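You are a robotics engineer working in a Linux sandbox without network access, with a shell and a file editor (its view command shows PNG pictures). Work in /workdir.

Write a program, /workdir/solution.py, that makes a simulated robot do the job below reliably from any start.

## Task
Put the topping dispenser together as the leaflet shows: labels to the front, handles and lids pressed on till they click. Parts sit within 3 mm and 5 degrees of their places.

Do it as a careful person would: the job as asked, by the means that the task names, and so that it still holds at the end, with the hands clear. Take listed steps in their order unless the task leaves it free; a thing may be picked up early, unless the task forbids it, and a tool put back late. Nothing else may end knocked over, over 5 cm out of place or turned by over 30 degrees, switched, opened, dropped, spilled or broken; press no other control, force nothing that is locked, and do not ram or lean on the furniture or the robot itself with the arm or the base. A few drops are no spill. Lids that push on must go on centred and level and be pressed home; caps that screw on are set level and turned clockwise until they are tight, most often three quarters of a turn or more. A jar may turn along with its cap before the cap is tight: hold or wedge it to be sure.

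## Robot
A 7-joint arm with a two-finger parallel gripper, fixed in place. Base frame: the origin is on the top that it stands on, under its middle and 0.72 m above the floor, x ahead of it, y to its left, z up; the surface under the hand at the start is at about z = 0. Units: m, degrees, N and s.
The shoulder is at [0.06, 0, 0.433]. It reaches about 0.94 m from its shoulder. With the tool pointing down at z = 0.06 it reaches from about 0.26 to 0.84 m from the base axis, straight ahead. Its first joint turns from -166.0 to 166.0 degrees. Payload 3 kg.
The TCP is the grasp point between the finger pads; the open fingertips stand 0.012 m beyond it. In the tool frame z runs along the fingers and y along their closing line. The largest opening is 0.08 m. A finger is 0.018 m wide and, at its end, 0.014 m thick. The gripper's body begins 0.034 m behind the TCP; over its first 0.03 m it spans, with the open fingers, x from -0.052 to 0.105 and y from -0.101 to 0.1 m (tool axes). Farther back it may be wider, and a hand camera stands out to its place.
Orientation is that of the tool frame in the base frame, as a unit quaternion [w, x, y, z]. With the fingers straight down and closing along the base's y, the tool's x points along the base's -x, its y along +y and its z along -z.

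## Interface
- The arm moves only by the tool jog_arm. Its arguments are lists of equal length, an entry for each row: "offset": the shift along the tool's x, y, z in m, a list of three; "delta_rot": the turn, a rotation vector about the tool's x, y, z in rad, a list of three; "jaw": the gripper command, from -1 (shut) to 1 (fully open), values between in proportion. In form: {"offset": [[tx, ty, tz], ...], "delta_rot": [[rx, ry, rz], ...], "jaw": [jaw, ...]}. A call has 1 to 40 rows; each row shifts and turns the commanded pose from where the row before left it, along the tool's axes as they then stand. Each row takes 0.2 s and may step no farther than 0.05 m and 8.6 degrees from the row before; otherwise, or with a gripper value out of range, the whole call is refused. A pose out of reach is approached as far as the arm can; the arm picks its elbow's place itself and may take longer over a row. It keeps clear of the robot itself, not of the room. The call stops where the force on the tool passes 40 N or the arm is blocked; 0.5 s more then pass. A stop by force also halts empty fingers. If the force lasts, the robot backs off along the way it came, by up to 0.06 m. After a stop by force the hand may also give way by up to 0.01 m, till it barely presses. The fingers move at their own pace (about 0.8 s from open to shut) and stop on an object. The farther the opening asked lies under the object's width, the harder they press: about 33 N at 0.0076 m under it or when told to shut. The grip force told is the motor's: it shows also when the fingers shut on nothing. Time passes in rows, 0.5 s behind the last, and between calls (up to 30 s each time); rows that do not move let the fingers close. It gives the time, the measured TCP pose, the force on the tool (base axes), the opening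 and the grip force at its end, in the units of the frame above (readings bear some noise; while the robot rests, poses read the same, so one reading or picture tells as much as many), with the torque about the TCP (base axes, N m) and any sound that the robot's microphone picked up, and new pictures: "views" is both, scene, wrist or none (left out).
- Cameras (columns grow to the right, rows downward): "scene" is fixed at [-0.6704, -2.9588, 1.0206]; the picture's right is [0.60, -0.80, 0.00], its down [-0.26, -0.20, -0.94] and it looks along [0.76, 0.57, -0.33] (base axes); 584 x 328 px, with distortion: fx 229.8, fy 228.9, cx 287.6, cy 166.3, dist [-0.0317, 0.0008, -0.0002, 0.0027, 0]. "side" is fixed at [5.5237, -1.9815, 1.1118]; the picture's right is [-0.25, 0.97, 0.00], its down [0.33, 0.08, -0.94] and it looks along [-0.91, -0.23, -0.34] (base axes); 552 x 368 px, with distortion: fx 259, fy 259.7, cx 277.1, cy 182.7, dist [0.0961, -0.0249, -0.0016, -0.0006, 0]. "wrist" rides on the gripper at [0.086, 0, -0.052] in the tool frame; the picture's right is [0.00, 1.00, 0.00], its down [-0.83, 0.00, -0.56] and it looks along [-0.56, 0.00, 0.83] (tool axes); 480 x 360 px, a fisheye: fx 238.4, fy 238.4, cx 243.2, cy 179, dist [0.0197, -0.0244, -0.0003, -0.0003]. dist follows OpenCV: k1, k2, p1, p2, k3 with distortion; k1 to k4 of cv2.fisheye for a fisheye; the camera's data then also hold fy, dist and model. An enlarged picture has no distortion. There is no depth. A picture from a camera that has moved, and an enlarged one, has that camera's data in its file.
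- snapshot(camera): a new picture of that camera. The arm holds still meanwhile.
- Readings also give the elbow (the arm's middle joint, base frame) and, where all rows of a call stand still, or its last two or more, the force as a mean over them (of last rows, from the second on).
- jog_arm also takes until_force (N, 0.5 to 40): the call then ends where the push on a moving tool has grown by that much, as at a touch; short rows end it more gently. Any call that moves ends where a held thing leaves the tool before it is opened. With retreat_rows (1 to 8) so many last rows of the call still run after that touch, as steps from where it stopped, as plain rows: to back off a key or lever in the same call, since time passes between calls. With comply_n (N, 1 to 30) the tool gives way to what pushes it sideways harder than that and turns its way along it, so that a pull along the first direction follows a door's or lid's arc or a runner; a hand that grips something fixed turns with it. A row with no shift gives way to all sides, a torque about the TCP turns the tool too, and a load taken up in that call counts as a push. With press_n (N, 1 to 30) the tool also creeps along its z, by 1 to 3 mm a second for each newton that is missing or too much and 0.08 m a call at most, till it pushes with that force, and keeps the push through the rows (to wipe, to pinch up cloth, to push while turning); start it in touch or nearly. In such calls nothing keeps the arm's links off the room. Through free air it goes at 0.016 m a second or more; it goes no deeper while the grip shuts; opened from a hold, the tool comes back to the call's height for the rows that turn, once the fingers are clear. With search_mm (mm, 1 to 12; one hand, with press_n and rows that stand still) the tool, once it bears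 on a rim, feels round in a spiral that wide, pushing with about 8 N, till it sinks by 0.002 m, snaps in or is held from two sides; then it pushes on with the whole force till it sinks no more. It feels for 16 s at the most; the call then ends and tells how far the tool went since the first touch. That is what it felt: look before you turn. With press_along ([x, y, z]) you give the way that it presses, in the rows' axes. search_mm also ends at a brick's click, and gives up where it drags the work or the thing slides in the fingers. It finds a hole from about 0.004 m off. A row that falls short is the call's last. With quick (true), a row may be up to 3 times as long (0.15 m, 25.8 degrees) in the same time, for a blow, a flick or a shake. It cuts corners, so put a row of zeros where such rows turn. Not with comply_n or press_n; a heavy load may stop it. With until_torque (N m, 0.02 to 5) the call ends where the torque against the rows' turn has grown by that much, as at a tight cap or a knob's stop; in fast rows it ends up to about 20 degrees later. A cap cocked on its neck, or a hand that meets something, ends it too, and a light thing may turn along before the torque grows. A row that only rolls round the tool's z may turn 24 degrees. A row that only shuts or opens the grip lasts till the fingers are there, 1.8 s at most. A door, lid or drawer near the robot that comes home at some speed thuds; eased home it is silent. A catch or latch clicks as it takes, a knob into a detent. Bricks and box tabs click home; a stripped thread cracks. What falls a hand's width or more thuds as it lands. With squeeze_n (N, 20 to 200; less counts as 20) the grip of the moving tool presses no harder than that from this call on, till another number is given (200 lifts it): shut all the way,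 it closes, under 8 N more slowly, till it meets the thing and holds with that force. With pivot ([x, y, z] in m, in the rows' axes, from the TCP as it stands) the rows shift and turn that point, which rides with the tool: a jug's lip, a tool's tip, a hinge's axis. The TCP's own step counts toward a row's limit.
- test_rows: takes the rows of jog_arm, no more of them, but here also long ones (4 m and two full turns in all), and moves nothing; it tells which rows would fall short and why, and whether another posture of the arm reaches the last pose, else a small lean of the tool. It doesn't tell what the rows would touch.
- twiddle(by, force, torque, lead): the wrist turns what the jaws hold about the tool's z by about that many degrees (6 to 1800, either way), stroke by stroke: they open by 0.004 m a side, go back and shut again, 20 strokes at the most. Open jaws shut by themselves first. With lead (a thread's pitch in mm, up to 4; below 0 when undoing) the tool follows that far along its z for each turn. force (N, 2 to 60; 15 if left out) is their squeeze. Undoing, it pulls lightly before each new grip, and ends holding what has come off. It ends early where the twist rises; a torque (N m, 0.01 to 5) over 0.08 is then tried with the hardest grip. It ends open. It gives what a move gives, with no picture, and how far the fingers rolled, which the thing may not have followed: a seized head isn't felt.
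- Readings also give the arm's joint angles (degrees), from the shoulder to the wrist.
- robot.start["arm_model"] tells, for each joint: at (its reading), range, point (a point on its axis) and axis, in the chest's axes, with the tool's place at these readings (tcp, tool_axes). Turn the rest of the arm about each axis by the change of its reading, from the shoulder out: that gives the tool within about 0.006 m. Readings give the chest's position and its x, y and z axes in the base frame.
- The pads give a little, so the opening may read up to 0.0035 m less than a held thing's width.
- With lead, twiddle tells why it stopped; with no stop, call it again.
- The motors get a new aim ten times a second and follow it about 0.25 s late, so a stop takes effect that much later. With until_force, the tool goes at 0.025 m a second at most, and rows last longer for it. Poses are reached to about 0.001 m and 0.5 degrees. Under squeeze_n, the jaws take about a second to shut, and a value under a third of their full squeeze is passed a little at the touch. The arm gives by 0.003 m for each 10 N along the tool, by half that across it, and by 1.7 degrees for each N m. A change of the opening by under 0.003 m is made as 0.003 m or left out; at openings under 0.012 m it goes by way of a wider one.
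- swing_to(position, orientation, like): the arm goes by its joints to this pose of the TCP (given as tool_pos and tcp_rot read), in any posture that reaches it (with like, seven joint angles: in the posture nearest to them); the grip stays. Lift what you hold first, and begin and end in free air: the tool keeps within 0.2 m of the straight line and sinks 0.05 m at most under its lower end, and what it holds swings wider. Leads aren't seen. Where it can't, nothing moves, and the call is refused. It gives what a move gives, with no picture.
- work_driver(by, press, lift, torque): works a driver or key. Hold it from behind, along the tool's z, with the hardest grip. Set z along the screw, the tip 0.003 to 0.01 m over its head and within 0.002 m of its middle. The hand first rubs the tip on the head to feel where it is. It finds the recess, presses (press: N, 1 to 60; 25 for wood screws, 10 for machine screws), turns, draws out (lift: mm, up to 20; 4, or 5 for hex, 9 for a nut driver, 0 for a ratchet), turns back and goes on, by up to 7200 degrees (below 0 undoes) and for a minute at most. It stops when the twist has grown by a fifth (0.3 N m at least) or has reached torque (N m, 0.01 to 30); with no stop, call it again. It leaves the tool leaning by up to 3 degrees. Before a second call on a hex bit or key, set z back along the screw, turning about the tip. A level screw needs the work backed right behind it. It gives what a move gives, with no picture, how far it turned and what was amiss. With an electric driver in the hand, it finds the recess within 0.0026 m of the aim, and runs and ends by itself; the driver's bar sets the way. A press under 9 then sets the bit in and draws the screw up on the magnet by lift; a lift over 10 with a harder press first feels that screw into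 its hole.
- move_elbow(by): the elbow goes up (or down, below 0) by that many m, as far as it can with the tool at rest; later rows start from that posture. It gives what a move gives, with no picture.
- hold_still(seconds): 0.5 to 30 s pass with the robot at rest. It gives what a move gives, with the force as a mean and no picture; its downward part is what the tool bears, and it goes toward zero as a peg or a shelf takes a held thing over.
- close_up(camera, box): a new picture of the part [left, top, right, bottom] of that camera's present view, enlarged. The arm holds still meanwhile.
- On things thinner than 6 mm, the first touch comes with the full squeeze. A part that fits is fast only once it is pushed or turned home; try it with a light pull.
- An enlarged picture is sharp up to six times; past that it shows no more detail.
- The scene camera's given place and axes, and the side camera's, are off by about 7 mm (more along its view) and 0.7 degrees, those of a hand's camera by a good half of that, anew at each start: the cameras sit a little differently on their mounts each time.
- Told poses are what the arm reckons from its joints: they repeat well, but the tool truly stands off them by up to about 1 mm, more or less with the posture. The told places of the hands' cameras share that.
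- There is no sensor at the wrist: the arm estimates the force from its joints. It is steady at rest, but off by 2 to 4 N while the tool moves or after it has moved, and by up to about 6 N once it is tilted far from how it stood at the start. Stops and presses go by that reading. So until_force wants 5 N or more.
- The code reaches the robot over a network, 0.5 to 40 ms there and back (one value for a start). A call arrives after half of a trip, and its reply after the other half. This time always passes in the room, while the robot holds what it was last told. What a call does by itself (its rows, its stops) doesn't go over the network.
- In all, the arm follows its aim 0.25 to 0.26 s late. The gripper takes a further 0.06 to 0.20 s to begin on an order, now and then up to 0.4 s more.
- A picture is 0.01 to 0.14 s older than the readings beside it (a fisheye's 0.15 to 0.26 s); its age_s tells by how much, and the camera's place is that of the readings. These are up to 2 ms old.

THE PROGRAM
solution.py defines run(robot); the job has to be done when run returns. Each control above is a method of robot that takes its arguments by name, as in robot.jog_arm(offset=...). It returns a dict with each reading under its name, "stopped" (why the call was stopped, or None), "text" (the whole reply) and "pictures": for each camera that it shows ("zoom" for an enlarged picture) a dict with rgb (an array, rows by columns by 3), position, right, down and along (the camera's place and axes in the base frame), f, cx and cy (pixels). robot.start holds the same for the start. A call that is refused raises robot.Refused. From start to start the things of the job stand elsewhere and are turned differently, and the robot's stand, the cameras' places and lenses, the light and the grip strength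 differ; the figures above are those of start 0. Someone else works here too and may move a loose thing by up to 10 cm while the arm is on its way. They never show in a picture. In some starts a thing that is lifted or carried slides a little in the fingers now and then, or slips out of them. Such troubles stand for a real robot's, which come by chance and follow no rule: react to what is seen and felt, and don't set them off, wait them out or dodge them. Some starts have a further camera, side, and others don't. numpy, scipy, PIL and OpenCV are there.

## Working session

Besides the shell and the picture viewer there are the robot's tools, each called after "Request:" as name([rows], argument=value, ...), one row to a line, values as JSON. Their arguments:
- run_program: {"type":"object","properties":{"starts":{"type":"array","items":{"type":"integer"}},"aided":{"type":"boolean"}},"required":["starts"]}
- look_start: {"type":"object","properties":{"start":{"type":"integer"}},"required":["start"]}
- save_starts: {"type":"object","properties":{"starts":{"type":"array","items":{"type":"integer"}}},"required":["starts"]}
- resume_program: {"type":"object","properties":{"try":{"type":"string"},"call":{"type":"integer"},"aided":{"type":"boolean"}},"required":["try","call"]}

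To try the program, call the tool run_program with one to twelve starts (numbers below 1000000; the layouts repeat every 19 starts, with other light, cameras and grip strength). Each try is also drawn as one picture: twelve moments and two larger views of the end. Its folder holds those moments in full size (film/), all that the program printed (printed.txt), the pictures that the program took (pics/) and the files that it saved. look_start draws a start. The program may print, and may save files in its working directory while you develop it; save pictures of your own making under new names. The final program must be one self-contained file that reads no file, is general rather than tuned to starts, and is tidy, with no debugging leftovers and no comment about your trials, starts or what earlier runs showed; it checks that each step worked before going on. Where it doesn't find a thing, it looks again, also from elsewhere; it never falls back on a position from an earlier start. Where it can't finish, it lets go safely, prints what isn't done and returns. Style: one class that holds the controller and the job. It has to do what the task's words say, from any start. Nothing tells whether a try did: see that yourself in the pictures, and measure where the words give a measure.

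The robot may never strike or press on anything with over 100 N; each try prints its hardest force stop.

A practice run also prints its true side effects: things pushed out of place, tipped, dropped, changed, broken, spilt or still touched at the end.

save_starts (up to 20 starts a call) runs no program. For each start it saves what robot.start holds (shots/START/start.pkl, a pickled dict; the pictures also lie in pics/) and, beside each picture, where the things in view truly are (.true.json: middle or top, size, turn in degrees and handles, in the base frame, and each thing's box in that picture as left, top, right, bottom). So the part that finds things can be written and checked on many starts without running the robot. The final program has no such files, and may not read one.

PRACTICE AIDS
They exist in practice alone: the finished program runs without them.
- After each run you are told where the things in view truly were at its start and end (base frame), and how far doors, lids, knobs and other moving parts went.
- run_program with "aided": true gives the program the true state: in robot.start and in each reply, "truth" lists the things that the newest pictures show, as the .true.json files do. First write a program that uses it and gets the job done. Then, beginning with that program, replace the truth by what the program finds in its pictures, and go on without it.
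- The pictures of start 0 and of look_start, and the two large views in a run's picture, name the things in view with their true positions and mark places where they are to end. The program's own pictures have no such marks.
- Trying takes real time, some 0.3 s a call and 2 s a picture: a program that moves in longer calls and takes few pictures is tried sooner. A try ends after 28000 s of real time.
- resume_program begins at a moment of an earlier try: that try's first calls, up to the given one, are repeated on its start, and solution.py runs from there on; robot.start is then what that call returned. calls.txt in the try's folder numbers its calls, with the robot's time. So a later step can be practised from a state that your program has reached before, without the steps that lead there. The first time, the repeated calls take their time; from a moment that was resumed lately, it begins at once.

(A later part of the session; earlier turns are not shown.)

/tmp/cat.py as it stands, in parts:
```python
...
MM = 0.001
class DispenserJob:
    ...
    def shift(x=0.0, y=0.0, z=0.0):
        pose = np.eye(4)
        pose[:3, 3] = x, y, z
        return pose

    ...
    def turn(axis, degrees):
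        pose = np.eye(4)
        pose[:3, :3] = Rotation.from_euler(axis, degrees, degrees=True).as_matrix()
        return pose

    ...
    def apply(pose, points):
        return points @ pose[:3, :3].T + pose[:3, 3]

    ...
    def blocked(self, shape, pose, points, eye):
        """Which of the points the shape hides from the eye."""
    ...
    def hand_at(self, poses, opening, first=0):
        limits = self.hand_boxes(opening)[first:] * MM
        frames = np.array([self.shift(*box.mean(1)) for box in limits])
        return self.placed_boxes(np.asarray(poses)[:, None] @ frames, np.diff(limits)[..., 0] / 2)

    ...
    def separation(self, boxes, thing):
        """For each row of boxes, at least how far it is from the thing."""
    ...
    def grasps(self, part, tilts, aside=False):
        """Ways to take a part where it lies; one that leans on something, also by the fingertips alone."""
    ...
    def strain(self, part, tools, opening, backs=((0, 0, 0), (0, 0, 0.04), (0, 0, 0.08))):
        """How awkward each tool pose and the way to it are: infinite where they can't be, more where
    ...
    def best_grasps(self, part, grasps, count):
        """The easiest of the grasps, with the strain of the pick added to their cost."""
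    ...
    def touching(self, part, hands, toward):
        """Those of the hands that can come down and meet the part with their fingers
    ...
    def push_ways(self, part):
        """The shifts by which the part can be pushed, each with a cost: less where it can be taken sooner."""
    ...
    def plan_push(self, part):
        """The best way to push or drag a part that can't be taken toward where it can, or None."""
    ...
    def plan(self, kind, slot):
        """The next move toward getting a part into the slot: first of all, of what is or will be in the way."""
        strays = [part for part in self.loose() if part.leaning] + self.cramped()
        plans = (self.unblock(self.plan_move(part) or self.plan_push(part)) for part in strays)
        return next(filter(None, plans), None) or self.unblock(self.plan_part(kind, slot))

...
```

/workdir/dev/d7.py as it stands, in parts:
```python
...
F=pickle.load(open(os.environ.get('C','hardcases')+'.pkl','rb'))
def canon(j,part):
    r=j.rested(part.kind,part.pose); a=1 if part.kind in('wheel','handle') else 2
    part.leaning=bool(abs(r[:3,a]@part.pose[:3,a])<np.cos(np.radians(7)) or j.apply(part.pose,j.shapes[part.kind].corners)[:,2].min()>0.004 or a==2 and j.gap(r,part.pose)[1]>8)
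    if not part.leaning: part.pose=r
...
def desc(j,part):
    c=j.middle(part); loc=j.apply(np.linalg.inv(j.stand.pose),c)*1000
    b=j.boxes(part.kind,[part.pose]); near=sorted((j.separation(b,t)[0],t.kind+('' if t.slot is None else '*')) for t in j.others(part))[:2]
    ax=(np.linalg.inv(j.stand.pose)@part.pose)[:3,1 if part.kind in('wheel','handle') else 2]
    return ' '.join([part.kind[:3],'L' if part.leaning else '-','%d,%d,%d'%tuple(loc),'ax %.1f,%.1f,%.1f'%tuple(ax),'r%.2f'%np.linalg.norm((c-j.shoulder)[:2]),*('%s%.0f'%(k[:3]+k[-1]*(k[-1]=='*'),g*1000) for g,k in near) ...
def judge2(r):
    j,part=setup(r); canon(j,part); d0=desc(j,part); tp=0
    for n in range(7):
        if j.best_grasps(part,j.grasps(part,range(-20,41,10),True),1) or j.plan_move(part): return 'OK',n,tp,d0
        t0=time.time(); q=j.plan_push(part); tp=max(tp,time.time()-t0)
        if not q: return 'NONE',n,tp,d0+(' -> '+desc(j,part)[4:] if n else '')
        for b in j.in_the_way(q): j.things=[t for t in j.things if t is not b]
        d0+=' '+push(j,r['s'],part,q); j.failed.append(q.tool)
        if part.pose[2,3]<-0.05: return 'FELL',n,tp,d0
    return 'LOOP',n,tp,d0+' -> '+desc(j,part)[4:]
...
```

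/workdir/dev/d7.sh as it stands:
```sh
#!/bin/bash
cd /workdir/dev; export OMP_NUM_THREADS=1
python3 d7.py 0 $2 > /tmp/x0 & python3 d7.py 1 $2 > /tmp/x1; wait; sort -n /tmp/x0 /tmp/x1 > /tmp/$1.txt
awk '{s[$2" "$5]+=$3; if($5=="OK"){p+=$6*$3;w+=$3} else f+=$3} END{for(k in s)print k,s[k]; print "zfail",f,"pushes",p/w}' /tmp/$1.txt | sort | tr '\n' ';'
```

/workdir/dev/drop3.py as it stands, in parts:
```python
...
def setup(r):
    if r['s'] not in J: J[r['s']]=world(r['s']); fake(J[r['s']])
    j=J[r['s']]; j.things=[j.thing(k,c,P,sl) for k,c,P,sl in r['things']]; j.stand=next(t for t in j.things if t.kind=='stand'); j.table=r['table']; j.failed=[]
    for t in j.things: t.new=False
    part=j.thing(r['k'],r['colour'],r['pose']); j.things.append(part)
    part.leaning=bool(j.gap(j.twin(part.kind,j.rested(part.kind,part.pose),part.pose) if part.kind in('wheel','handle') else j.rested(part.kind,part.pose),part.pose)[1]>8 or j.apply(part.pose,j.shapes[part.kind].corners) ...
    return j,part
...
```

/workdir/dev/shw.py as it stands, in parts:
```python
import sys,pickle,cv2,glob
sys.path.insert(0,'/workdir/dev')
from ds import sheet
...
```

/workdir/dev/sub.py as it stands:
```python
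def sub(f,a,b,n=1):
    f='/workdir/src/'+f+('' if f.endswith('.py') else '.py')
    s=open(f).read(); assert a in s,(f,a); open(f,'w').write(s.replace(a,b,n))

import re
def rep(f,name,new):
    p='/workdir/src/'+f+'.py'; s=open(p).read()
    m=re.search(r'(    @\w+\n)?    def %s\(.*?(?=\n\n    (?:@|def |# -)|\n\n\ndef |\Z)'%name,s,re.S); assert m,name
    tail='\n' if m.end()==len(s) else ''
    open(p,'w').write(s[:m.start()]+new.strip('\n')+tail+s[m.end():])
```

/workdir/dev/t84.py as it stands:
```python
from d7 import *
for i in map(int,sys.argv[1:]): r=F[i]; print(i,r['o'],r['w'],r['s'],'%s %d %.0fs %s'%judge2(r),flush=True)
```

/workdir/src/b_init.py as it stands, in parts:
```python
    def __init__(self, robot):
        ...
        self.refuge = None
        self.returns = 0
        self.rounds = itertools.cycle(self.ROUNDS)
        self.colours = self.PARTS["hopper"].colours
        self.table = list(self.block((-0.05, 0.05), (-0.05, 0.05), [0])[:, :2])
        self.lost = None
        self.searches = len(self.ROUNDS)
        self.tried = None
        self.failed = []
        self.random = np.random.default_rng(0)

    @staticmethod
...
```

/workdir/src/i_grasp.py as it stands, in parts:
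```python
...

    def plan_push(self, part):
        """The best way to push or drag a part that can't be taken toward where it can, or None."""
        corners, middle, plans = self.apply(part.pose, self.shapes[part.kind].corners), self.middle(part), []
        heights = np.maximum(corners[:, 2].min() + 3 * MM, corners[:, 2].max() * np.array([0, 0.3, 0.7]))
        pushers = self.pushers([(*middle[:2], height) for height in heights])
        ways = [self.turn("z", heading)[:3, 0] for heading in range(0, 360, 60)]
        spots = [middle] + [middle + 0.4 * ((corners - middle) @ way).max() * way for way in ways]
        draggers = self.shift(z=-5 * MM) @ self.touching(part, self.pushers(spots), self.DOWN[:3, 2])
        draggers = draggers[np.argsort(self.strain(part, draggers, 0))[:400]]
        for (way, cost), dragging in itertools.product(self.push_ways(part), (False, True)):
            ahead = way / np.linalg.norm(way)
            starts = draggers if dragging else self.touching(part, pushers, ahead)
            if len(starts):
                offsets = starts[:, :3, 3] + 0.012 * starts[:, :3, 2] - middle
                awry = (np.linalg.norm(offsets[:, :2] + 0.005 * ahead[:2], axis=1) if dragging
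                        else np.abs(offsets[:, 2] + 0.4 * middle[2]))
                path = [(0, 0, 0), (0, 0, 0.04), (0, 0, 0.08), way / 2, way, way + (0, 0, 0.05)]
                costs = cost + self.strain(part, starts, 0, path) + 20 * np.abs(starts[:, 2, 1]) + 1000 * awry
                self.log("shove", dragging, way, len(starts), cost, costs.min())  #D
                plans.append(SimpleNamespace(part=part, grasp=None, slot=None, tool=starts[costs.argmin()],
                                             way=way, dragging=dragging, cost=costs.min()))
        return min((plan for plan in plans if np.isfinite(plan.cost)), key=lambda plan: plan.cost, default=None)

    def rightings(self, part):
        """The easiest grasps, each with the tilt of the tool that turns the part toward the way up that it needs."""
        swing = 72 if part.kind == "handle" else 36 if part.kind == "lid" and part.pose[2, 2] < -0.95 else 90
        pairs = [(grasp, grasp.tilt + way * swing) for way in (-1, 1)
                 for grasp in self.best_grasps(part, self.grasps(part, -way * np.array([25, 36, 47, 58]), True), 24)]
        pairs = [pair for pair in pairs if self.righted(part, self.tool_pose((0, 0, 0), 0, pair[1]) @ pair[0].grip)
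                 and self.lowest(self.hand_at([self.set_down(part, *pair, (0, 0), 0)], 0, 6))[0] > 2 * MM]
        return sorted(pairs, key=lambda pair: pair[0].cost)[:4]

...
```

```bash
cat /tmp/bash_jobs.1000/d82da71778cb/stdout; echo; echo regress; join <(awk '{print $1,$5}' /tmp/hc0.txt | sort) <(awk '{print $1,$5}' /tmp/hc1.txt | sort) | awk '$2=="OK" && $3!="OK"' | tr '\n' ';'
```

```text
far FELL 2;far LOOP 4;far NONE 10;ok LOOP 48;ok NONE 192;ok OK 584;robot LOOP 2;robot NONE 26;robot OK 46;top LOOP 16;top NONE 4;top OK 64;under NONE 68;zfail 372 pushes 1.2219;111 8 8 LOOP chu L 77,-35,36 ax 0.5,0.9,0.0 r0.58 sta-54 lid31 D16/80 D3/60 D0/60 D0/60 D0/60 D0/60 D0/60 -> L 76,-58,40 ax 0.3,0.7,0.7 r0.56 sta-38 lid46
38 8 3 LOOP chu - 36,152,31 ax 0.9,0.0,0.3 r0.26 lea16 rob33 D4/80 D7/80 D12/80 D-9/80 D12/80 D7/80 D4/80 -> - -2,158,31 ax 0.9,-0.0,0.3 r0.24 rob40 lea54
182 2 17 LOOP chu - -160,51,28 ax -0.5,0.9,-0.0 r0.21 sta16 rob44 D45/80 D14/80 D-5/80 D12/60 D4/80 D4/60 D12/60 -> - -211,-18,31 ax -0.1,0.9,0.3 r0.25 hop19 whe76
126 8 9 LOOP han L 114,-6,15 ax 0.4,0.0,0.9 r0.31 sta-11 hop28 D0/60 D0/60 D0/59 D0/60 D0/59 D0/60 D0/59 -> L 112,-10,15 ax 0.4,0.0,0.9 r0.31 sta-14 chu*45
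164 4 12 LOOP han L 45,-5,156 ax -0.5,0.0,-0.9 r0.37 chu*-24 whe*-11 D0/80 D0/80 D0/80 D-3/80 D3/80 D0/80 D0/80 -> L 45,-6,156 ax -0.6,0.0,-0.8 r0.37 chu*-23 whe*-10
196 4 18 LOOP han L -45,-2,156 ax -0.7,-0.0,0.7 r0.31 chu*-27 whe*-14 D6/80 D1/80 D4/80 D0/80 D0/80 D0/80 D0/80 -> L -43,11,157 ax -0.1,0.0,1.0 r0.32 chu*-17 whe*-4
197 4 18 LOOP han L -56,9,157 ax -0.0,0.0,-1.0 r0.32 chu*-14 whe*-1 D0/80 D2/80 D0/80 D0/80 D0/80 D0/80 D0/80 -> L -54,11,156 ax -0.5,-0.0,-0.9 r0.32 chu*-23 whe*-10
84 4 6 LOOP han L -54,-3,156 ax 0.6,-0.0,0.8 r0.35 chu*-25 whe*-12 D14/80 D0/80 D1/80 D0/80 D0/80 D0/80 D0/80 -> L -55,11,157 ax 0.3,0.0,0.9 r0.37 chu*-19 whe*-6
136 8 9 LOOP hop L 66,-100,54 ax 0.1,0.7,-0.7 r0.27 lea-5 rob-1 D13/80 D1/80 D13/80 D1/80 D1/80 D0/80 D0/80 -> L 98,-102,41 ax -0.0,1.0,-0.3 r0.25 sta-1 rob-1
157 8 11 LOOP lid L 44,-49,20 ax -0.0,0.0,1.0 r0.50 sta-18 chu*43 D0/79 D0/79 D0/79 D0/79 D0/79 D0/79 D0/79 -> L 44,-49,20 ax -0.0,-0.0,1.0 r0.50 sta-18 chu*43
21 8 2 LOOP whe - -45,82,17 ax 1.0,-0.0,-0.0 r0.46 sta-0 chu*41 D0/60 D2/60 D0/80 D5/80 D0/80 D16/80 D34/59 -> - -54,130,17 ax 1.0,-0.1,0.0 r0.51 sta44 hop78
74 8 5 NONE chu - 8,103,28 ax 1.0,-0.1,0.0 r0.35 sta7 lea11
9 8 1 NONE chu L -73,-32,35 ax -0.3,0.9,0.0 r0.36 sta-57 han64
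103 8 7 NONE han - 34,-105,9 ax 0.0,-0.0,1.0 r0.26 rob15 sta24
105 8 7 NONE han L -96,23,23 ax -0.8,-0.6,-0.0 r0.43 sta-30 chu*31
106 8 7 NONE han - 93,-310,16 ax 0.9,0.4,-0.0 r0.26 rob2 lea69
116 8 8 NONE han L -39,-37,24 ax -0.1,-1.0,-0.0 r0.52 sta-15 chu*31
127 8 9 NONE han - 46,-81,16 ax 0.6,0.8,-0.0 r0.30 sta1 lea7
128 8 9 NONE han - 52,-82,9 ax -0.0,0.0,-1.0 r0.30 sta1 lea2
130 8 9 NONE han L 52,-54,18 ax -0.0,0.0,-1.0 r0.32 sta-7 lea28
131 8 9 NONE han - 30,-78,16 ax -1.0,-0.0,0.0 r0.32 sta-1 lea6
133 8 9 NONE han - -32,-84,16 ax -0.9,-0.5,0.0 r0.37 lea-8 sta3
135 8 9 NONE han L -22,-53,17 ax -0.0,0.0,-1.0 r0.37 sta-8 lea21
27 8 2 NONE han L 46,-68,16 ax -0.0,0.5,-0.9 r0.29 sta-1 chu*50
31 8 2 NONE han - -77,-184,16 ax 1.0,-0.1,-0.0 r0.25 lea-1 rob4
33 8 2 NONE han - -129,-115,16 ax -0.4,0.9,0.0 r0.33 lea7 sta37
62 8 4 NONE han - 53,-82,9 ax -0.0,-0.0,-1.0 r0.33 sta3 lea49
65 8 4 NONE han - 15,-122,9 ax 0.0,-0.0,1.0 r0.35 lea12 sta37
67 8 4 NONE han - -33,-89,16 ax 0.7,0.7,-0.0 r0.40 sta8 chu*52 D11/80 -> - -44,-78,16 ax 0.5,0.8,-0.0 r0.42 sta-1 chu*45
86 8 6 NONE han - -43,-83,9 ax 0.0,-0.0,1.0 r0.30 lea-3 sta4
88 8 6 NONE han - -81,-81,9 ax -0.0,0.0,1.0 r0.33 sta-0 lea5
101 2 7 NONE han - 137,-70,16 ax 0.9,0.5,-0.0 r0.17 rob0 sta16
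102 2 7 NONE han - 122,-67,9 ax 0.0,-0.0,1.0 r0.19 rob2 sta2
15 2 1 NONE han - 221,-148,16 ax -0.1,-1.0,0.0 r0.16 lea-2 rob42
161 2 12 NONE han - 186,204,16 ax -0.9,0.4,-0.0 r0.12 rob12 lea69
198 2 18 NONE han - -8,-209,16 ax -0.9,-0.5,0.0 r0.11 rob0 hop88
199 2 18 NONE han - -45,-133,9 ax 0.0,0.0,-1.0 r0.18 rob-2 sta52
26 2 2 NONE han - 148,-252,16 ax 0.8,0.6,-0.0 r0.11 rob9 hop40 D1/80 -> - 159,-267,16 ax 0.8,0.6,-0.0 r0.11 rob-0 sta164
5 2 0 NONE han - 160,-59,16 ax -0.3,0.9,-0.0 r0.15 rob34 sta37
89 2 6 NONE han - 38,-107,16 ax 0.1,1.0,-0.0 r0.22 sta32 lea38
93 2 6 NONE hop - 76,-157,28 ax -0.7,0.7,-0.0 r0.16 rob15 lea37
118 8 8 NONE lid L -89,-57,20 ax -0.0,-0.0,1.0 r0.48 sta-18 lea24
137 8 9 NONE lid - -153,-61,14 ax 0.3,-0.5,-0.8 r0.48 lea3 sta25
7 8 0 NONE lid L -59,-35,20 ax 0.0,0.0,1.0 r0.37 sta-18 chu*43
71 8 4 NONE lid - 49,-95,14 ax 0.4,0.4,-0.8 r0.33 sta15 lea15
19 4 1 NONE lid L -1,7,133 ax -0.9,-0.4,0.1 r0.29 chu*-2 hop*-2
18 2 1 NONE lid L 78,-77,15 ax -0.5,0.2,-0.9 r0.22 sta-1 chu*42
140 2 10 NONE whe - -116,101,17 ax -0.4,-0.9,-0.0 r0.19 sta8 rob48 P25/40 -> - -98,120,17 ax -0.6,-0.8,0.0 r0.19 sta21 rob30
2 2 0 NONE whe L 169,12,22 ax -0.7,0.7,-0.2 r0.17 rob-4 hop-1

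regress
126 OK LOOP;144 OK LOOP;170 OK LOOP;185 OK FELL;21 OK LOOP;38 OK LOOP;
```

```bash
cd /workdir/dev; cat > /tmp/ed.py <<'E'
import sys; sys.path.insert(0,'/workdir/dev')
from sub import *
rep('i_grasp','plan_push','''    def plan_push(self, part):
        """The best way to push or drag a part that can't be taken toward where it can, or None.

        What has been tried on it where it lies now costs more.
        """
        corners, middle, best = self.apply(part.pose, self.shapes[part.kind].corners), self.middle(part), None
        low, top = corners[:, 2].min(), corners[:, 2].max()
        crown = (middle + corners[corners[:, 2] > top - 4 * MM].mean(0)) / 2
        spots = [crown + 0.5 * ((corners - crown) @ way).max() * way
                 for way in (self.turn("z", heading)[:3, 0] for heading in range(0, 360, 60))]
        pushers = self.pushers([(*middle[:2], max(low + 3 * MM, share * top)) for share in (0, 0.3, 0.7)])
        draggers = self.shift(z=-5 * MM) @ self.touching(part, self.pushers([crown, *spots]), self.DOWN[:3, 2])
        draggers = draggers[np.isfinite(self.strain(part, draggers, 0))]
        tried = [plan for plan in self.shoves if np.linalg.norm(plan.place - middle) < 0.02]
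        for (way, cost), dragging in itertools.product(sorted(self.push_ways(part), key=lambda pair: pair[1]), (0, 1)):
            ahead = way / np.linalg.norm(way)
            cost += 30 * dragging + sum(60 + 1000 * plan.way @ ahead for plan in tried if plan.dragging == dragging)
            if best and best.cost < cost:
                continue
            starts = draggers if dragging else self.touching(part, pushers, ahead)
            tips = starts[:, :3, 3] + 0.012 * starts[:, :3, 2]
            awry = (np.linalg.norm((tips - crown + 0.15 * top * ahead)[:, :2], axis=1) if dragging
                    else np.abs(tips[:, 2] - 0.6 * middle[2]))
            path = [(0, 0, 0), (0, 0, 0.04), (0, 0, 0.08), way / 2, way, way + (0, 0, 0.05)]
            costs = cost + self.strain(part, starts, 0, path) + 20 * np.abs(starts[:, 2, 1]) + 1000 * awry
            self.log("shove", dragging, way, len(starts), cost, costs.min(initial=np.inf))  #D
            if costs.min(initial=np.inf) < (best.cost if best else np.inf):
                best = SimpleNamespace(part=part, grasp=None, slot=None, tool=starts[costs.argmin()],
                                       place=middle, way=way, dragging=dragging, cost=costs.min())
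        return best
''')
sub('b_init','        self.failed = []\n','        self.failed = []\n        self.shoves = []\n')
E
python3 /tmp/ed.py; sed -i 's/j.failed=\[\]/j.failed=[]; j.shoves=[]/' drop3.py; sed -i 's/j.failed.append(q.tool)/j.failed.append(q.tool); j.shoves.append(q)/' d7.py
export OMP_NUM_THREADS=1 M=4,0.3,0.00005,0.005,1; time (python3 t84.py 126 144 170 185 21 38 101 & python3 t84.py 182 111 136 157 67 26 140 2; wait) 2>&1 | cut -c1-170
```

```text
182 robot 2 17 OK 3 7s chu - -160,51,28 ax -0.5,0.9,-0.0 r0.21 sta16 rob44 D36/80 D-3/80 P41/60
126 ok 8 9 OK 4 7s han L 114,-6,15 ax 0.4,0.0,0.9 r0.31 sta-11 hop28 D3/60 D0/60 P26/80 D56/60
144 far 2 10 OK 2 10s lid - 508,-168,14 ax -0.1,0.6,-0.8 r0.83 lea144 sta375 D4/60 P51/59
170 far 2 12 OK 2 7s lid - -137,-416,14 ax -0.5,0.3,-0.8 r0.81 lea237 sta278 D0/80 P24/80
185 far 2 17 NONE 1 5s han - 426,-228,16 ax -0.3,-1.0,-0.0 r0.85 lid100 lea243 D-511/60 -> - 501,-739,16 ax -0.3,-1.0,-0.0 r1.24 lid595 hop649
111 ok 8 8 OK 6 9s chu L 77,-35,36 ax 0.5,0.9,0.0 r0.58 sta-54 lid31 D15/80 D7/60 D0/60 P69/80 D1/60 P34/60
21 ok 8 2 OK 2 7s whe - -45,82,17 ax 1.0,-0.0,-0.0 r0.46 sta-0 chu*41 D16/60 P44/59
136 ok 8 9 OK 5 3s hop L 66,-100,54 ax 0.1,0.7,-0.7 r0.27 lea-5 rob-1 D14/80 D8/80 D2/80 D1/80 D1/80
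38 ok 8 3 LOOP 6 6s chu - 36,152,31 ax 0.9,0.0,0.3 r0.26 lea16 rob33 D5/80 P54/80 D3/60 P39/60 P42/60 D36/60 D55/60 -> - -193,177,28 ax 0.8,0.6,0.0 r0.24 hop-2 rob83
101 robot 2 7 NONE 0 4s han - 137,-70,16 ax 0.9,0.5,-0.0 r0.17 rob0 sta16
157 ok 8 11 LOOP 6 11s lid L 44,-49,20 ax -0.0,0.0,1.0 r0.50 sta-18 chu*43 D21/80 D0/60 D4/79 D0/80 D4/79 D0/80 D17/80 -> L 54,-59,20 ax -0.0,-0.0,1.0 r0.52 sta-16 chu*43
67 ok 8 4 OK 3 7s han - -33,-89,16 ax 0.7,0.7,-0.0 r0.40 sta8 chu*52 D59/80 D21/40 D102/40
26 robot 2 2 NONE 1 6s han - 148,-252,16 ax 0.8,0.6,-0.0 r0.11 rob9 hop40 D1/80 -> - 159,-267,16 ax 0.8,0.6,0.0 r0.11 rob-0 sta164
140 robot 2 10 NONE 3 9s whe - -116,101,17 ax -0.4,-0.9,-0.0 r0.19 sta8 rob48 D0/80 D-1/79 P25/40 -> - -95,117,17 ax -0.6,-0.8,0.0 r0.19 sta19 rob32
2 robot 2 0 NONE 0 3s whe L 169,12,22 ax -0.7,0.7,-0.2 r0.17 rob-4 hop-1
real	3m36.576s
user	5m15.611s
sys	0m6.362s
```

```bash
cd /workdir/dev; sed -n 1,98p ../src/d_shapes.py | grep -v "^$" | cut -c1-140; grep -n -A16 "def blocked" ../src/e_fit.py
```

```text
    # ----------------------------------------------------------------- shapes
    @staticmethod
    def block(xs, ys, zs):
        return np.array(list(itertools.product(xs, ys, zs)), float)
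    @staticmethod
    def lathe(profile, axis=2, sides=24, at=(0, 0, 0)):
        """Corners of a round solid with the profile [(place along the axis, radius), ...]."""
        angles = np.arange(sides) * 2 * np.pi / sides
        rings = np.array([[radius * np.cos(angle), radius * np.sin(angle), place]
                          for place, radius in profile for angle in angles])
        return np.roll(rings, axis + 1, 1) + at
    @classmethod
    def tube(cls, outer, inner, zs):
        """The four walls of a square tube."""
        walls = [cls.block(xs, (-outer, outer), zs) for xs in ((-outer, -inner), (inner, outer))]
        return walls + [cls.block((-inner, inner), ys, zs) for ys in ((-outer, -inner), (inner, outer))]
    @staticmethod
    def make_shape(solids, spacing, inner=1.0, glossy=False):
        """Faces and edge samples of a union of convex solids whose corners are given in mm.
        inner is the trust in those edges that are seen against the shape itself; a glossy
        shape has gleams that are not to be taken for its outline.
        """
        hulls = [ConvexHull(corners * MM) for corners in solids]
        faces = [np.unique(hull.equations.round(7), axis=0) for hull in hulls]
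        rows = []
        for hull in hulls:
            for facet, corner in np.argwhere(hull.neighbors > np.arange(hull.nsimplex)[:, None]):
                normals = hull.equations[[facet, hull.neighbors[facet, corner]], :3]
                a, b = hull.points[np.delete(hull.simplices[facet], corner)]
                length = np.linalg.norm(b - a)
                count = max(1, round(length / (spacing * MM)))
                if normals[0] @ normals[1] < 0.9999:
                    rows += [[*(a + (b - a) * (index + 0.5) / count), *((b - a) / length),
                              *normals.ravel(), length / count] for index in range(count)]
        rows = np.array(rows)
        for shares in ((1, 1), (1, -0.6), (-0.6, 1)):
            probes = rows[:, :3] + 0.1 * MM * (shares[0] * rows[:, 6:9] + shares[1] * rows[:, 9:12])
            buried = [(probes @ face[:, :3].T + face[:, 3]).max(1) < -1e-6 for face in faces]
            rows = rows[~np.any(buried, 0)]
        corners = np.vstack(solids) * MM
        return SimpleNamespace(faces=faces, points=rows[:, :3], tangents=rows[:, 3:6],
                               normals=rows[:, 6:12].reshape(-1, 2, 3), lengths=rows[:, 12],
                               corners=corners[ConvexHull(corners).vertices], inner=inner, glossy=glossy,
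                               middle=(corners.min(0) + corners.max(0)) / 2)
    def make_shapes(self):
        """The things, turned as in the finished dispenser, whose front is toward -y."""
        block, lathe, tube = self.block, self.lathe, self.tube
        plate = (97.3, 104.5)
        stand = [block((-105, 105), (-63, 63), (0.8, 8)), block((-105, 105), (55, 63), (8, 97.3)),
                 block((-105, 105), (-37.5, -19.8), plate), block((-105, 105), (25.1, 63), plate)]
        stand += [block(xs, (-19.8, 25.1), plate) for xs in ((-105, -72.5), (-27.5, 27.5), (72.5, 105))]
        stand += [block((x - 30, x + 30), (-39.7, -37.5), (82.3, 104.5)) for x in (-50, 50)]
        stand += [lathe([(8, 36), (9, 36)], sides=48, at=(x, -5, 0)) for x in (-50, 50)]
        chute = tube(28, 25, (29, 49)) + [block(xs, (-28, 28), (49, 83.8)) for xs in ((-28, -25), (25, 28))]
        chute += [np.array([[sx * x, sy * y, z] for y in (25, 28) for x, z in
                            ((25, 49), (4.4, 49), (4.4, 80.8), (7.2, 83.8), (25, 83.8))])
                  for sx in (-1, 1) for sy in (-1, 1)]
        chute += [np.vstack([block((-22, 22), (-22, 22), (18, 28)), block((-16, 16), (-16, 16), [0])]),
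                  block((-28, 28), (-28, 28), (28, 29))]
        vane = block((0, 20), (-15.6, 29.5), (-0.8, 0.8))
        wheel = [self.apply(self.turn("y", angle), vane) for angle in range(0, 360, 60)]
        wheel += [lathe(profile, 1, 16) for profile in (
            [(-39, 3), (-38, 4), (38, 4), (39, 3)], [(-26.1, 6.5), (-23.2, 6.5)], [(-15.6, 7), (29.5, 7)])]
        hopper = tube(28, 25, (11, 95)) + [block((-24.8, 24.8), (-24.8, 24.8), (0, 10)),
                                           block((-28, 28), (-28, 28), (10, 11))]
        lid = [block((-27.75, 27.75), (-27.75, 27.75), (6.4, 10.1)), lathe([(10.1, 9.2), (23.7, 9.2), (25.7, 7.2)]),
               np.vstack([block((-24.7, 24.7), (-24.7, 24.7), (1.5, 6.4)), block((-23.2, 23.2), (-23.2, 23.2), [0])])]
        handle, core = (self.make_shape([lathe([(-9.9, 14), (-8, 16.1), (end, 16.1)], 1, 32)], 4) for end in (9.9, 7.7))
        bore = self.make_shape([lathe([(9.8, 5.9), (9.9, 5.9)], 1, 16), lathe([(7.9, 4.15), (8, 4.15)], 1, 16)], 4)
        for key in ("points", "tangents", "normals", "lengths"):
            setattr(handle, key, np.concatenate([getattr(handle, key), getattr(bore, key)]))
        handle.faces = core.faces
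        leaflet = [np.vstack([block((-210, 210), (-96, -94), [0]), block((-210, 210), (56, 58), [265])])]
        return {"leaflet": self.make_shape(leaflet, 10),
                "stand": self.make_shape(stand, 6), "chute": self.make_shape(chute, 3),
                "wheel": self.make_shape(wheel, 3, 0.4), "hopper": self.make_shape(hopper, 3),
                "lid": self.make_shape(lid, 3, 0.25), "held lid": self.make_shape(lid, 3, 0.6, True), "handle": handle}
    def blocked(self, shape, pose, points, eye):
        """Which of the points the shape hides from the eye."""
        back = np.linalg.inv(pose)
        points, eye = self.apply(back, points), self.apply(back, eye)
        hidden = np.zeros(len(points), bool)
        for face in shape.faces:
            near = points @ face[:, :3].T + face[:, 3] + 0.05 * MM
            far = face[:, :3] @ eye + face[:, 3] + 0.05 * MM
            share = near / np.where(near == far, 1e-12, near - far)
            enter = np.where(near > 0, np.where(far > 0, 2, share), 0).max(1)
            hidden |= enter < np.where(far > 0, share, 1).min(1, where=near <= 0, initial=1)
        return hidden
```

```bash
cd /workdir/dev; cp -r ../src /tmp/srcA; cat > /tmp/ed.py <<'E'
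import sys; sys.path.insert(0,'/workdir/dev')
from sub import *
sub('i_grasp','''        crown = (middle + corners[corners[:, 2] > top - 4 * MM].mean(0)) / 2
        spots = [crown + 0.5 * ((corners - crown) @ way).max() * way
                 for way in (self.turn("z", heading)[:3, 0] for heading in range(0, 360, 60))]
''','''        upper = corners[corners[:, 2] > top - 4 * MM]
        crown = upper.mean(0)
        spots = [0.4 * crown + 0.6 * upper[np.argmax(upper @ self.turn("z", heading)[:3, 0])] for heading in range(0, 360, 45)]
''')
sub('i_grasp','''        draggers = self.shift(z=-5 * MM) @ self.touching(part, self.pushers([crown, *spots]), self.DOWN[:3, 2])
        draggers = draggers[np.isfinite(self.strain(part, draggers, 0))]
''','''        draggers = self.pushers(np.unique([crown, *spots], axis=0))
        draggers = draggers[(self.separation(self.hand_at(draggers, 0, 6), part) > 5 * MM)
                            & np.isfinite(self.strain(part, draggers, 0))]
''')
sub('i_grasp','np.linalg.norm((tips - crown + 0.15 * top * ahead)[:, :2], axis=1)','np.linalg.norm((tips - (crown + middle) / 2 + 0.15 * top * ahead)[:, :2], axis=1)')
E
python3 /tmp/ed.py; export OMP_NUM_THREADS=1 M=4,0.3,0.00005,0.005,1; time (python3 t84.py 126 144 170 185 21 38 101 & python3 t84.py 182 111 136 157 67 26 140 2; wait) 2>&1 | cut -c1-170
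```

```text
182 robot 2 17 OK 1 5s chu - -160,51,28 ax -0.5,0.9,-0.0 r0.21 sta16 rob44 D71/80
126 ok 8 9 NONE 0 6s han L 114,-6,15 ax 0.4,0.0,0.9 r0.31 sta-11 hop28
111 ok 8 8 NONE 0 7s chu L 77,-35,36 ax 0.5,0.9,0.0 r0.58 sta-54 lid31
144 far 2 10 OK 2 11s lid - 508,-168,14 ax -0.1,0.6,-0.8 r0.83 lea144 sta375 D4/60 P51/59
136 ok 8 9 OK 5 3s hop L 66,-100,54 ax 0.1,0.7,-0.7 r0.27 lea-5 rob-1 D1/80 D67/80 D-3/60 D-4/80 D74/80
170 far 2 12 OK 2 6s lid - -137,-416,14 ax -0.5,0.3,-0.8 r0.81 lea237 sta278 D6/80 P38/60
157 ok 8 11 NONE 0 8s lid L 44,-49,20 ax -0.0,0.0,1.0 r0.50 sta-18 chu*43
67 ok 8 4 NONE 0 4s han - -33,-89,16 ax 0.7,0.7,-0.0 r0.40 sta8 chu*52
185 far 2 17 NONE 1 5s han - 426,-228,16 ax -0.3,-1.0,-0.0 r0.85 lid100 lea243 D59/60 -> - 501,-739,16 ax -0.3,-1.0,-0.0 r1.24 lid595 hop649
26 robot 2 2 NONE 1 5s han - 148,-252,16 ax 0.8,0.6,-0.0 r0.11 rob9 hop40 D1/80 -> - 159,-267,16 ax 0.8,0.6,0.0 r0.11 rob-0 sta164
21 ok 8 2 OK 3 6s whe - -45,82,17 ax 1.0,-0.0,-0.0 r0.46 sta-0 chu*41 D18/60 P1/59 D31/60
38 ok 8 3 OK 2 4s chu - 36,152,31 ax 0.9,0.0,0.3 r0.26 lea16 rob33 D74/80 D77/80
101 robot 2 7 NONE 0 4s han - 137,-70,16 ax 0.9,0.5,-0.0 r0.17 rob0 sta16
140 robot 2 10 OK 5 9s whe - -116,101,17 ax -0.4,-0.9,-0.0 r0.19 sta8 rob48 D7/80 D20/79 D36/79 D30/59 D22/60
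2 robot 2 0 NONE 0 2s whe L 169,12,22 ax -0.7,0.7,-0.2 r0.17 rob-4 hop-1
real	1m27.706s
user	2m31.292s
sys	0m2.575s
```

```bash
cd /workdir/dev; cat > /tmp/ed.py <<'E'
import sys; sys.path.insert(0,'/workdir/dev')
from sub import *
rep('i_grasp','plan_push','''    def draggers(self, part):
        """Poses of the shut hand with its tips on top of the part."""
        shape = self.shapes[part.kind]
        corners, points = self.apply(part.pose, shape.corners), self.apply(part.pose, shape.points)
        points = points[~self.blocked(shape, part.pose, points, self.middle(part) + (0, 0, 5))]
        upper = corners[corners[:, 2] > corners[:, 2].max() - 4 * MM]
        spots = [upper.mean(0)]
        for heading in range(0, 360, 45):
            way = self.turn("z", heading)[:3, 0]
            half = 0.4 * self.middle(part) + 0.6 * corners[np.argmax(corners @ way)]
            spots += [0.4 * spots[0] + 0.6 * upper[np.argmax(upper @ way)],
                      points[np.linalg.norm((points - half)[:, :2], axis=1).argmin()]]
        spots = np.array(spots)
        hands = self.pushers(spots[~np.tril(cdist(spots, spots) < 6 * MM, -1).any(1)])
        hands = hands[(self.separation(self.hand_at(hands, 0, 6), part) > 5 * MM)
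                      & (self.separation(self.hand_at(self.shift(z=8 * MM) @ hands, 0), part) > 0)]
        return hands[np.isfinite(self.strain(part, hands, 0))]

    def plan_push(self, part):
        """The best way to push or drag a part that can't be taken toward where it can, or None.

        What has been tried on it where it lies now costs more.
        """
        low, top = np.percentile(self.apply(part.pose, self.shapes[part.kind].corners)[:, 2], (0, 100))
        middle, draggers, best = self.middle(part), self.draggers(part), None
        pushers = self.pushers([(*middle[:2], max(low + 3 * MM, share * top)) for share in (0, 0.3, 0.7)])
        tried = [plan for plan in self.shoves if np.linalg.norm(plan.place - middle) < 0.02]
        for (way, cost), dragging in itertools.product(sorted(self.push_ways(part), key=lambda pair: pair[1]), (0, 1)):
            ahead = way / np.linalg.norm(way)
            cost += 30 * dragging + sum(60 + 1000 * plan.way @ ahead for plan in tried if plan.dragging == dragging)
            if best and best.cost < cost:
                continue
            starts = draggers if dragging else self.touching(part, pushers, ahead)
            tips = starts[:, :3, 3] + 0.012 * starts[:, :3, 2]
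            awry = (np.linalg.norm(tips - (*(middle - 0.15 * top * ahead)[:2], top), axis=1) if dragging
                    else np.abs(tips[:, 2] - 0.6 * middle[2]))
            path = [(0, 0, 0), (0, 0, 0.04), (0, 0, 0.08), way / 2, way, way + (0, 0, 0.05)]
            costs = cost + self.strain(part, starts, 0, path) + 20 * np.abs(starts[:, 2, 1]) + 1000 * awry
            self.log("shove", dragging, way, len(starts), cost, costs.min(initial=np.inf))  #D
            if costs.min(initial=np.inf) < (best.cost if best else np.inf):
                best = SimpleNamespace(part=part, grasp=None, slot=None, tool=starts[costs.argmin()],
                                       place=middle, way=way, dragging=dragging, cost=costs.min())
        return best
''')
E
python3 /tmp/ed.py; cat > /tmp/skip.txt <<E
$(awk '($2=="under") || ($2=="far") {print $1, "x OK x"; next} {print $1, "x TRY x"}' /tmp/hc0.txt)
E
export OMP_NUM_THREADS=1 M=4,0.3,0.00005,0.005,1; (./d7.sh hc2 /tmp/skip.txt > /tmp/hc2.sum 2>&1; echo; cat /tmp/hc2.sum;  grep -v " OK " /tmp/hc2.txt | grep -v -E "NONE 0" | cut -d' ' -f1,3,4,5,8- | sort -k4,5 -k2,2nr | cut -c1-170; echo regress; join <(awk '{print $1,$5}' /tmp/hc0.txt | sort) <(awk '{print $1,$5}' /tmp/hc2.txt | sort) | awk '$2=="OK" && $3!="OK"' | tr '\n' ';' ) > /tmp/out2.txt 2>&1
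```

```text
Still running in the background as job /tmp/bash_jobs.1000/0a49625edddf (pid 12715).
```

```bash
cat /tmp/out2.txt; echo; awk '$5=="OK"{s[$6]+=$3} END{for(k in s) printf "%s:%s ",k,s[k]}' /tmp/hc2.txt
```

```text
ok FELL 8;ok LOOP 24;ok NONE 160;ok OK 632;robot LOOP 4;robot NONE 26;robot OK 44;top LOOP 16;top NONE 4;top OK 64;zfail 242 pushes 1.31892;9 8 1 FELL chu L -73,-32,35 ax -0.3,0.9,0.0 r0.36 sta-57 han64 D19/80 D6351/59
111 8 8 LOOP chu L 77,-35,36 ax 0.5,0.9,0.0 r0.58 sta-54 lid31 D18/80 D3/60 D0/60 D0/60 D0/59 D0/60 D2/59 -> L 64,-58,40 ax 0.3,0.7,0.7 r0.55 sta-38 hop56
182 2 17 LOOP chu - -160,51,28 ax -0.5,0.9,-0.0 r0.21 sta16 rob44 D-2/80 D7/80 D10/80 P25/40 D1/80 D11/80 P26/40 -> - -180,59,31 ax -0.4,0.8,0.3 r0.19 rob28 sta34
164 4 12 LOOP han L 45,-5,156 ax -0.5,0.0,-0.9 r0.37 chu*-24 whe*-11 D0/80 D16/80 D18/80 D-1/80 P0/80 D14/80 D1/80 -> L 54,11,156 ax 0.5,-0.0,-0.9 r0.35 chu*-25 whe*-12
196 4 18 LOOP han L -45,-2,156 ax -0.7,-0.0,0.7 r0.31 chu*-27 whe*-14 D13/80 D0/80 D6/80 D6/80 D16/80 D14/80 D20/80 -> L -55,11,157 ax -0.0,0.0,1.0 r0.32 chu*-13 whe*-0
197 4 18 LOOP han L -56,9,157 ax -0.0,0.0,-1.0 r0.32 chu*-14 whe*-1 D1/80 D0/80 D9/80 D9/80 P0/80 D14/79 P0/80 -> L -55,-6,157 ax 0.0,0.0,-1.0 r0.30 chu*-13 whe*-0
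84 4 6 LOOP han L -54,-3,156 ax 0.6,-0.0,0.8 r0.35 chu*-25 whe*-12 D14/80 D0/80 D0/80 D17/80 D0/80 P0/80 P0/80 -> L -56,-6,157 ax 0.1,-0.0,1.0 r0.35 chu*-15 whe*-2
117 8 8 LOOP hop L -35,-66,50 ax 0.2,0.7,0.7 r0.50 sta-32 chu*2 D-1/60 D0/60 D-16/60 D1/60 D0/60 D0/60 D45/60 -> L 10,-36,35 ax -0.4,0.9,0.0 r0.54 sta-58 chu*13
201 2 18 LOOP hop L -37,-102,51 ax 0.1,0.1,-1.0 r0.21 sta-1 rob3 D0/80 D0/79 D3/79 D6/80 D-1/80 D0/80 D53/80 -> - 17,-169,28 ax -0.7,0.7,0.0 r0.16 rob15 hop18
110 8 7 LOOP lid L -107,36,23 ax 0.5,0.6,-0.7 r0.44 sta-26 chu*21 D2/80 D8/80 P-6/80 D-1/80 D8/80 D7/60 P55/80 -> - -148,-30,14 ax 0.5,-0.4,-0.8 r0.46 sta10 chu*59
74 8 5 NONE chu - 8,103,28 ax 1.0,-0.1,0.0 r0.35 sta7 lea11 D44/60 -> - -36,103,31 ax 0.9,-0.2,0.3 r0.31 sta3 lea16
27 8 2 NONE han L 46,-68,16 ax -0.0,0.5,-0.9 r0.29 sta-1 chu*50 D1/79 D0/80 D-10/79 -> L 35,-72,15 ax 0.0,0.4,-0.9 r0.29 sta-1 chu*50
26 2 2 NONE han - 148,-252,16 ax 0.8,0.6,-0.0 r0.11 rob9 hop40 D1/80 -> - 159,-267,16 ax 0.8,0.6,0.0 r0.11 rob-0 sta164
140 2 10 NONE whe - -116,101,17 ax -0.4,-0.9,-0.0 r0.19 sta8 rob48 D7/80 D0/79 D5/79 P43/60 -> - -118,126,17 ax -0.4,-0.9,0.0 r0.17 rob23 sta28
2 2 0 NONE whe L 169,12,22 ax -0.7,0.7,-0.2 r0.17 rob-4 hop-1 D0/80 -> - 166,11,17 ax -0.7,0.7,0.0 r0.17 rob1 sta27
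regress
117 OK LOOP;
0:188 1:290 2:176 3:40 4:18 5:26 6:2 
```

```bash
cd /workdir/dev; cp -r ../src /tmp/srcB; export OMP_NUM_THREADS=1; cat > t85.py <<'E'
from d7 import *
ids=[int(l.split()[0]) for l in open('/tmp/hc2.txt') if ' NONE ' in l and ' top ' not in l]+[i for i,r in enumerate(F) if r['o']=='under'][::3]
def easy(j,part): return 'G' if j.best_grasps(part,j.grasps(part,range(-40,61,10),True),1) else 'd' if len(j.draggers(part))>30 else '-'
for i in ids[int(sys.argv[1])::2]:
    r=F[i]; out=[]
    for what in ('stand','leaflet'):
        res=''
        for a in range(0,360,90):
            j,part=setup(r); canon(j,part); d0=desc(j,part); S=j.shift(*0.04*(j.stand.pose@j.turn('z',a))[:3,0])
            for t in j.things:
                if t.kind==what or what=='stand' and t.slot is not None: t.pose=S@t.pose
            res+=easy(j,part)
        out.append(res)
    print(i,r['o'],r['w'],r['s'],*out,d0,flush=True)
E
time (python3 t85.py 0 > /tmp/o0 2>&1 & python3 t85.py 1 > /tmp/o1 2>&1; wait); cat /tmp/o0 /tmp/o1 | sort -k2,2 -k7,7 | cut -d' ' -f1-9,12- | cut -c1-100
```

```text
74 ok 8 5 ---d -d-- chu - 8,103,28 r0.35 sta7 lea11
103 ok 8 7 ---- ---- han - 34,-105,9 r0.26 rob15 sta24
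105 ok 8 7 d--- ---- han L -96,23,23 r0.43 sta-30 chu*31
106 ok 8 7 ---- ---- han - 93,-310,16 r0.26 rob2 lea69
116 ok 8 8 ---- ---- han L -39,-37,24 r0.52 sta-15 chu*31
127 ok 8 9 ---- ---- han - 46,-81,16 r0.30 sta1 lea7
128 ok 8 9 ---- ---- han - 52,-82,9 r0.30 sta1 lea2
130 ok 8 9 ---- ---- han L 52,-54,18 r0.32 sta-7 lea28
131 ok 8 9 ---- ---- han - 30,-78,16 r0.32 sta-1 lea6
133 ok 8 9 ---- ---- han - -32,-84,16 r0.37 lea-8 sta3
135 ok 8 9 ---- ---- han L -22,-53,17 r0.37 sta-8 lea21
27 ok 8 2 -G-- ---- han L 46,-68,16 r0.29 sta-1 chu*50
31 ok 8 2 ---- ---- han - -77,-184,16 r0.25 lea-1 rob4
62 ok 8 4 -G-- ---- han - 53,-82,9 r0.33 sta3 lea49
65 ok 8 4 -G-- ---G han - 15,-122,9 r0.35 lea12 sta37
67 ok 8 4 -d-- ---- han - -33,-89,16 r0.40 sta8 chu*52
86 ok 8 6 ---- ---- han - -43,-83,9 r0.30 lea-3 sta4
88 ok 8 6 ---- ---- han - -81,-81,9 r0.33 sta-0 lea5
118 ok 8 8 -G-- ---- lid L -89,-57,20 r0.48 sta-18 lea24
71 ok 8 4 ---- ---- lid - 49,-95,14 r0.33 sta15 lea15
101 robot 2 7 ---- ---- han - 137,-70,16 r0.17 rob0 sta16
102 robot 2 7 ---- ---- han - 122,-67,9 r0.19 rob2 sta2
15 robot 2 1 ---- ---- han - 221,-148,16 r0.16 lea-2 rob42
161 robot 2 12 ---- ---- han - 186,204,16 r0.12 rob12 lea69
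198 robot 2 18 ---- ---- han - -8,-209,16 r0.11 rob0 hop88
199 robot 2 18 ---- ---- han - -45,-133,9 r0.18 rob-2 sta52
26 robot 2 2 ---- ---- han - 148,-252,16 r0.11 rob9 hop40
5 robot 2 0 ---- ---- han - 160,-59,16 r0.15 rob34 sta37
89 robot 2 6 -G-- ---- han - 38,-107,16 r0.22 sta32 lea38
93 robot 2 6 ---- ---- hop - 76,-157,28 r0.16 rob15 lea37
18 robot 2 1 ---- ---- lid L 78,-77,15 r0.22 sta-1 chu*42
140 robot 2 10 d--- ---- whe - -116,101,17 r0.19 sta8 rob48
2 robot 2 0 ---- ---- whe L 169,12,22 r0.17 rob-4 hop-1
100 under 2 7 ---- ---- han L -7,35,23 r0.35 sta-41 chu*37
129 under 2 9 ---- ---- han L 37,28,23 r0.39 sta-40 chu*37
30 under 2 2 ---- ---- han L -75,2,23 r0.40 sta-42 chu*31
4 under 2 0 ---- ---- han L 19,-13,17 r0.30 sta-28 chu*49
44 under 2 3 ---- ---- han L 31,-20,23 r0.42 sta-33 chu*31
68 under 2 4 ---- ---- han L -2,-21,18 r0.41 sta-28 chu*49
97 under 2 7 ---- ---- han L 23,-12,17 r0.30 sta-28 chu*49
171 under 2 12 G--- ---- lid L -88,-1,20 r0.46 sta-29 chu*43
202 under 2 18 --d- ---- lid L 90,-20,23 r0.33 sta-43 chu*25
114 under 2 8 ---- ---- whe L -9,-13,25 r0.56 sta-52 chu*25
174 under 2 14 ---- ---- whe L 24,28,25 r0.33 sta-52 chu*27
183 under 2 17 ---- ---- whe L 80,16,25 r0.42 sta-52 chu*27
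real	2m15.571s
user	4m10.536s
sys	0m16.762s
```

```bash
cd /workdir; sed -n 42,96p src/h_look.py; sed -n 295,299p src/h_look.py; cat dev/sab.py | cut -c1-200
```

```text
    def survey(self):
        """Finds whatever isn't known: the stand, the leaflets that stand about, and the loose parts."""
        if not self.stand_known:
            views = self.find_stand()
            self.find_leaflets(views, 0.7)
            self.find_parts(views, upright=True)
        if self.lost:
            self.find_lost()
        while self.searches and any(self.missing(kind) for kind in self.PARTS):
            self.log("missing", [(kind, self.missing(kind)) for kind in self.PARTS if self.missing(kind)])  #D
            self.searches -= 1
            views = self.overview()
            self.find_parts(views, upright=False)
            self.find_tumbled(views)

    def find_lost(self):
        """Looks for the part that was lost: on what stands under the place where that was, and then round about."""
        part, slot = self.thing(self.lost.kind, self.lost.colour, self.lost.pose), self.slot_under(self.lost)
        place, skip = np.r_[self.middle(part)[:2], 0.02], []
        drops = [self.shift(z=-down) for down in np.arange(0, 0.02 + part.pose[2, 3], 0.004)]
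        caught = self.room_round(part, drops, *self.loose()) < 0
        if caught.any():
            part.pose = (drops[caught.argmax()] @ part.pose if slot is None
                         else self.shift(z=self.PARTS[part.kind].depth / 2 * MM) @ self.goal(part.kind, slot))
            place[2], skip = self.middle(part)[2] / 2, [self.stand, *self.assembled()]
            if self.study_tumbled(part, slot):
                self.log("found below", part.kind, "FELL IN" if part.slot is not None else "", self.middle(part), self.truth(part))  #D
                self.things.append(part)
                self.lost = None
                return
        views = self.look_round(place, self.snapshot, skip)
        for other in self.loose():
            if np.linalg.norm(self.middle(other) - place) < 0.2 and self.gone(other, views):
                self.forget(other)
        self.lost, self.searches = None, len(self.ROUNDS)
        self.find_parts(views, upright=False)
        self.find_tumbled(views)

    def slot_under(self, part):
        """The free slot into which the part may have fallen, the right way round and with no need to click; or None."""
        for slot in (0, 1) if part.kind in self.LOOSE_FITS and len(part.fronts) == 1 else ():
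            if self.mate(part.kind, slot) and not self.fitted(part.kind, slot) and self.belongs(part, slot):
                home = self.goal(part.kind, slot, part.pose)
                offset = part.pose[:3, 3] - home[:3, 3]
                if np.linalg.norm(offset[:2]) < 0.025 and offset[2] > -0.01 and self.gap(home, part.pose)[1] < 30:
                    return slot
        return None

    def gone(self, part, views):
        """Whether the wide pictures show that the part no longer lies where it did."""
        shape, screens = self.shapes[part.kind], self.screens(part)
        seen = self.showing(views, self.middle(part), screens)
        if seen: self.log("still", part.kind, len(seen), self.fit(self.shapes[part.kind], part.pose, seen, (1, 1, 0, 0, 0, 2), screens, (2, 1.5))[1])  #D
        return bool(seen) and self.fit(shape, part.pose, seen, (1, 1, 0, 0, 0, 2), screens, (2, 1.5))[1] < 0.4

    def forget(self, part):
        """Takes the part off the map, to be looked for again."""
        self.things = [thing for thing in self.things if thing is not part]
        self.lost = part

# dev only: lets held parts fall at random moments to exercise the recovery
_P=0.8; _END=0.85
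_take0=DispenserJob.take; _jog0=DispenserJob.jog; _low0=DispenserJob.low_way
_RS=[None]; _DONE=set()
def _take(self,part,grasp):
    self.drop_in=None; _take0(self,part,grasp); self.fresh=True
def _low(self,goal):
    way=_low0(self,goal)
    if _RS[0] is None: _RS[0]=np.random.default_rng(int(self.wide.rgb.astype(int).sum()))
    if getattr(self,'fresh',False) and way and self.held.kind not in _DONE and goal[2,3]>0.12 and _RS[0].random()<_P:
        self.drop_in=int(len(way)*_RS[0].uniform(0.1,1.0)) if _RS[0].random()>_END else len(way)+int(_RS[0].integers(-5,6))
    self.fresh=False
    return way
def _jog(self,path,rest=0,**options):
    n=getattr(self,'drop_in',None)
    if n is None or not self.held or not len(path): return _jog0(self,path,rest,**options)
    if n>=len(path):
        self.drop_in=n-len(path); return _jog0(self,path,rest,**options)
    self.drop_in=None; _DONE.add(self.held.kind)
    p=[self.tool,*path[:n+2]]; p+=p[-1:]*2; rows=self.rows(p); k=min(len(p)-1,4)
    rows['jaw'][-k:]=[min(1.,(self.width+0.012)/0.04-1)]*k
    self.note(self.robot.jog_arm(**rows))
    self.log('SABOTAGE',self.held.kind,(np.linalg.solve(self.stand.pose,self.tool@self.grip)[:3,3]*1000).round())
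    up=(self.tool[:3,:3].T@[0,0,0.012]).tolist(); self.note(self.robot.jog_arm(offset=[up]*3+[[0,0,0]]*5,delta_rot=[[0,0,0]]*8,jaw=rows['jaw'][-1:]*3+[-1]*5))
    self.reading['stopped']='sabotage'
    return False
DispenserJob.take=_take; DispenserJob.jog=_jog; DispenserJob.low_way=_low
```

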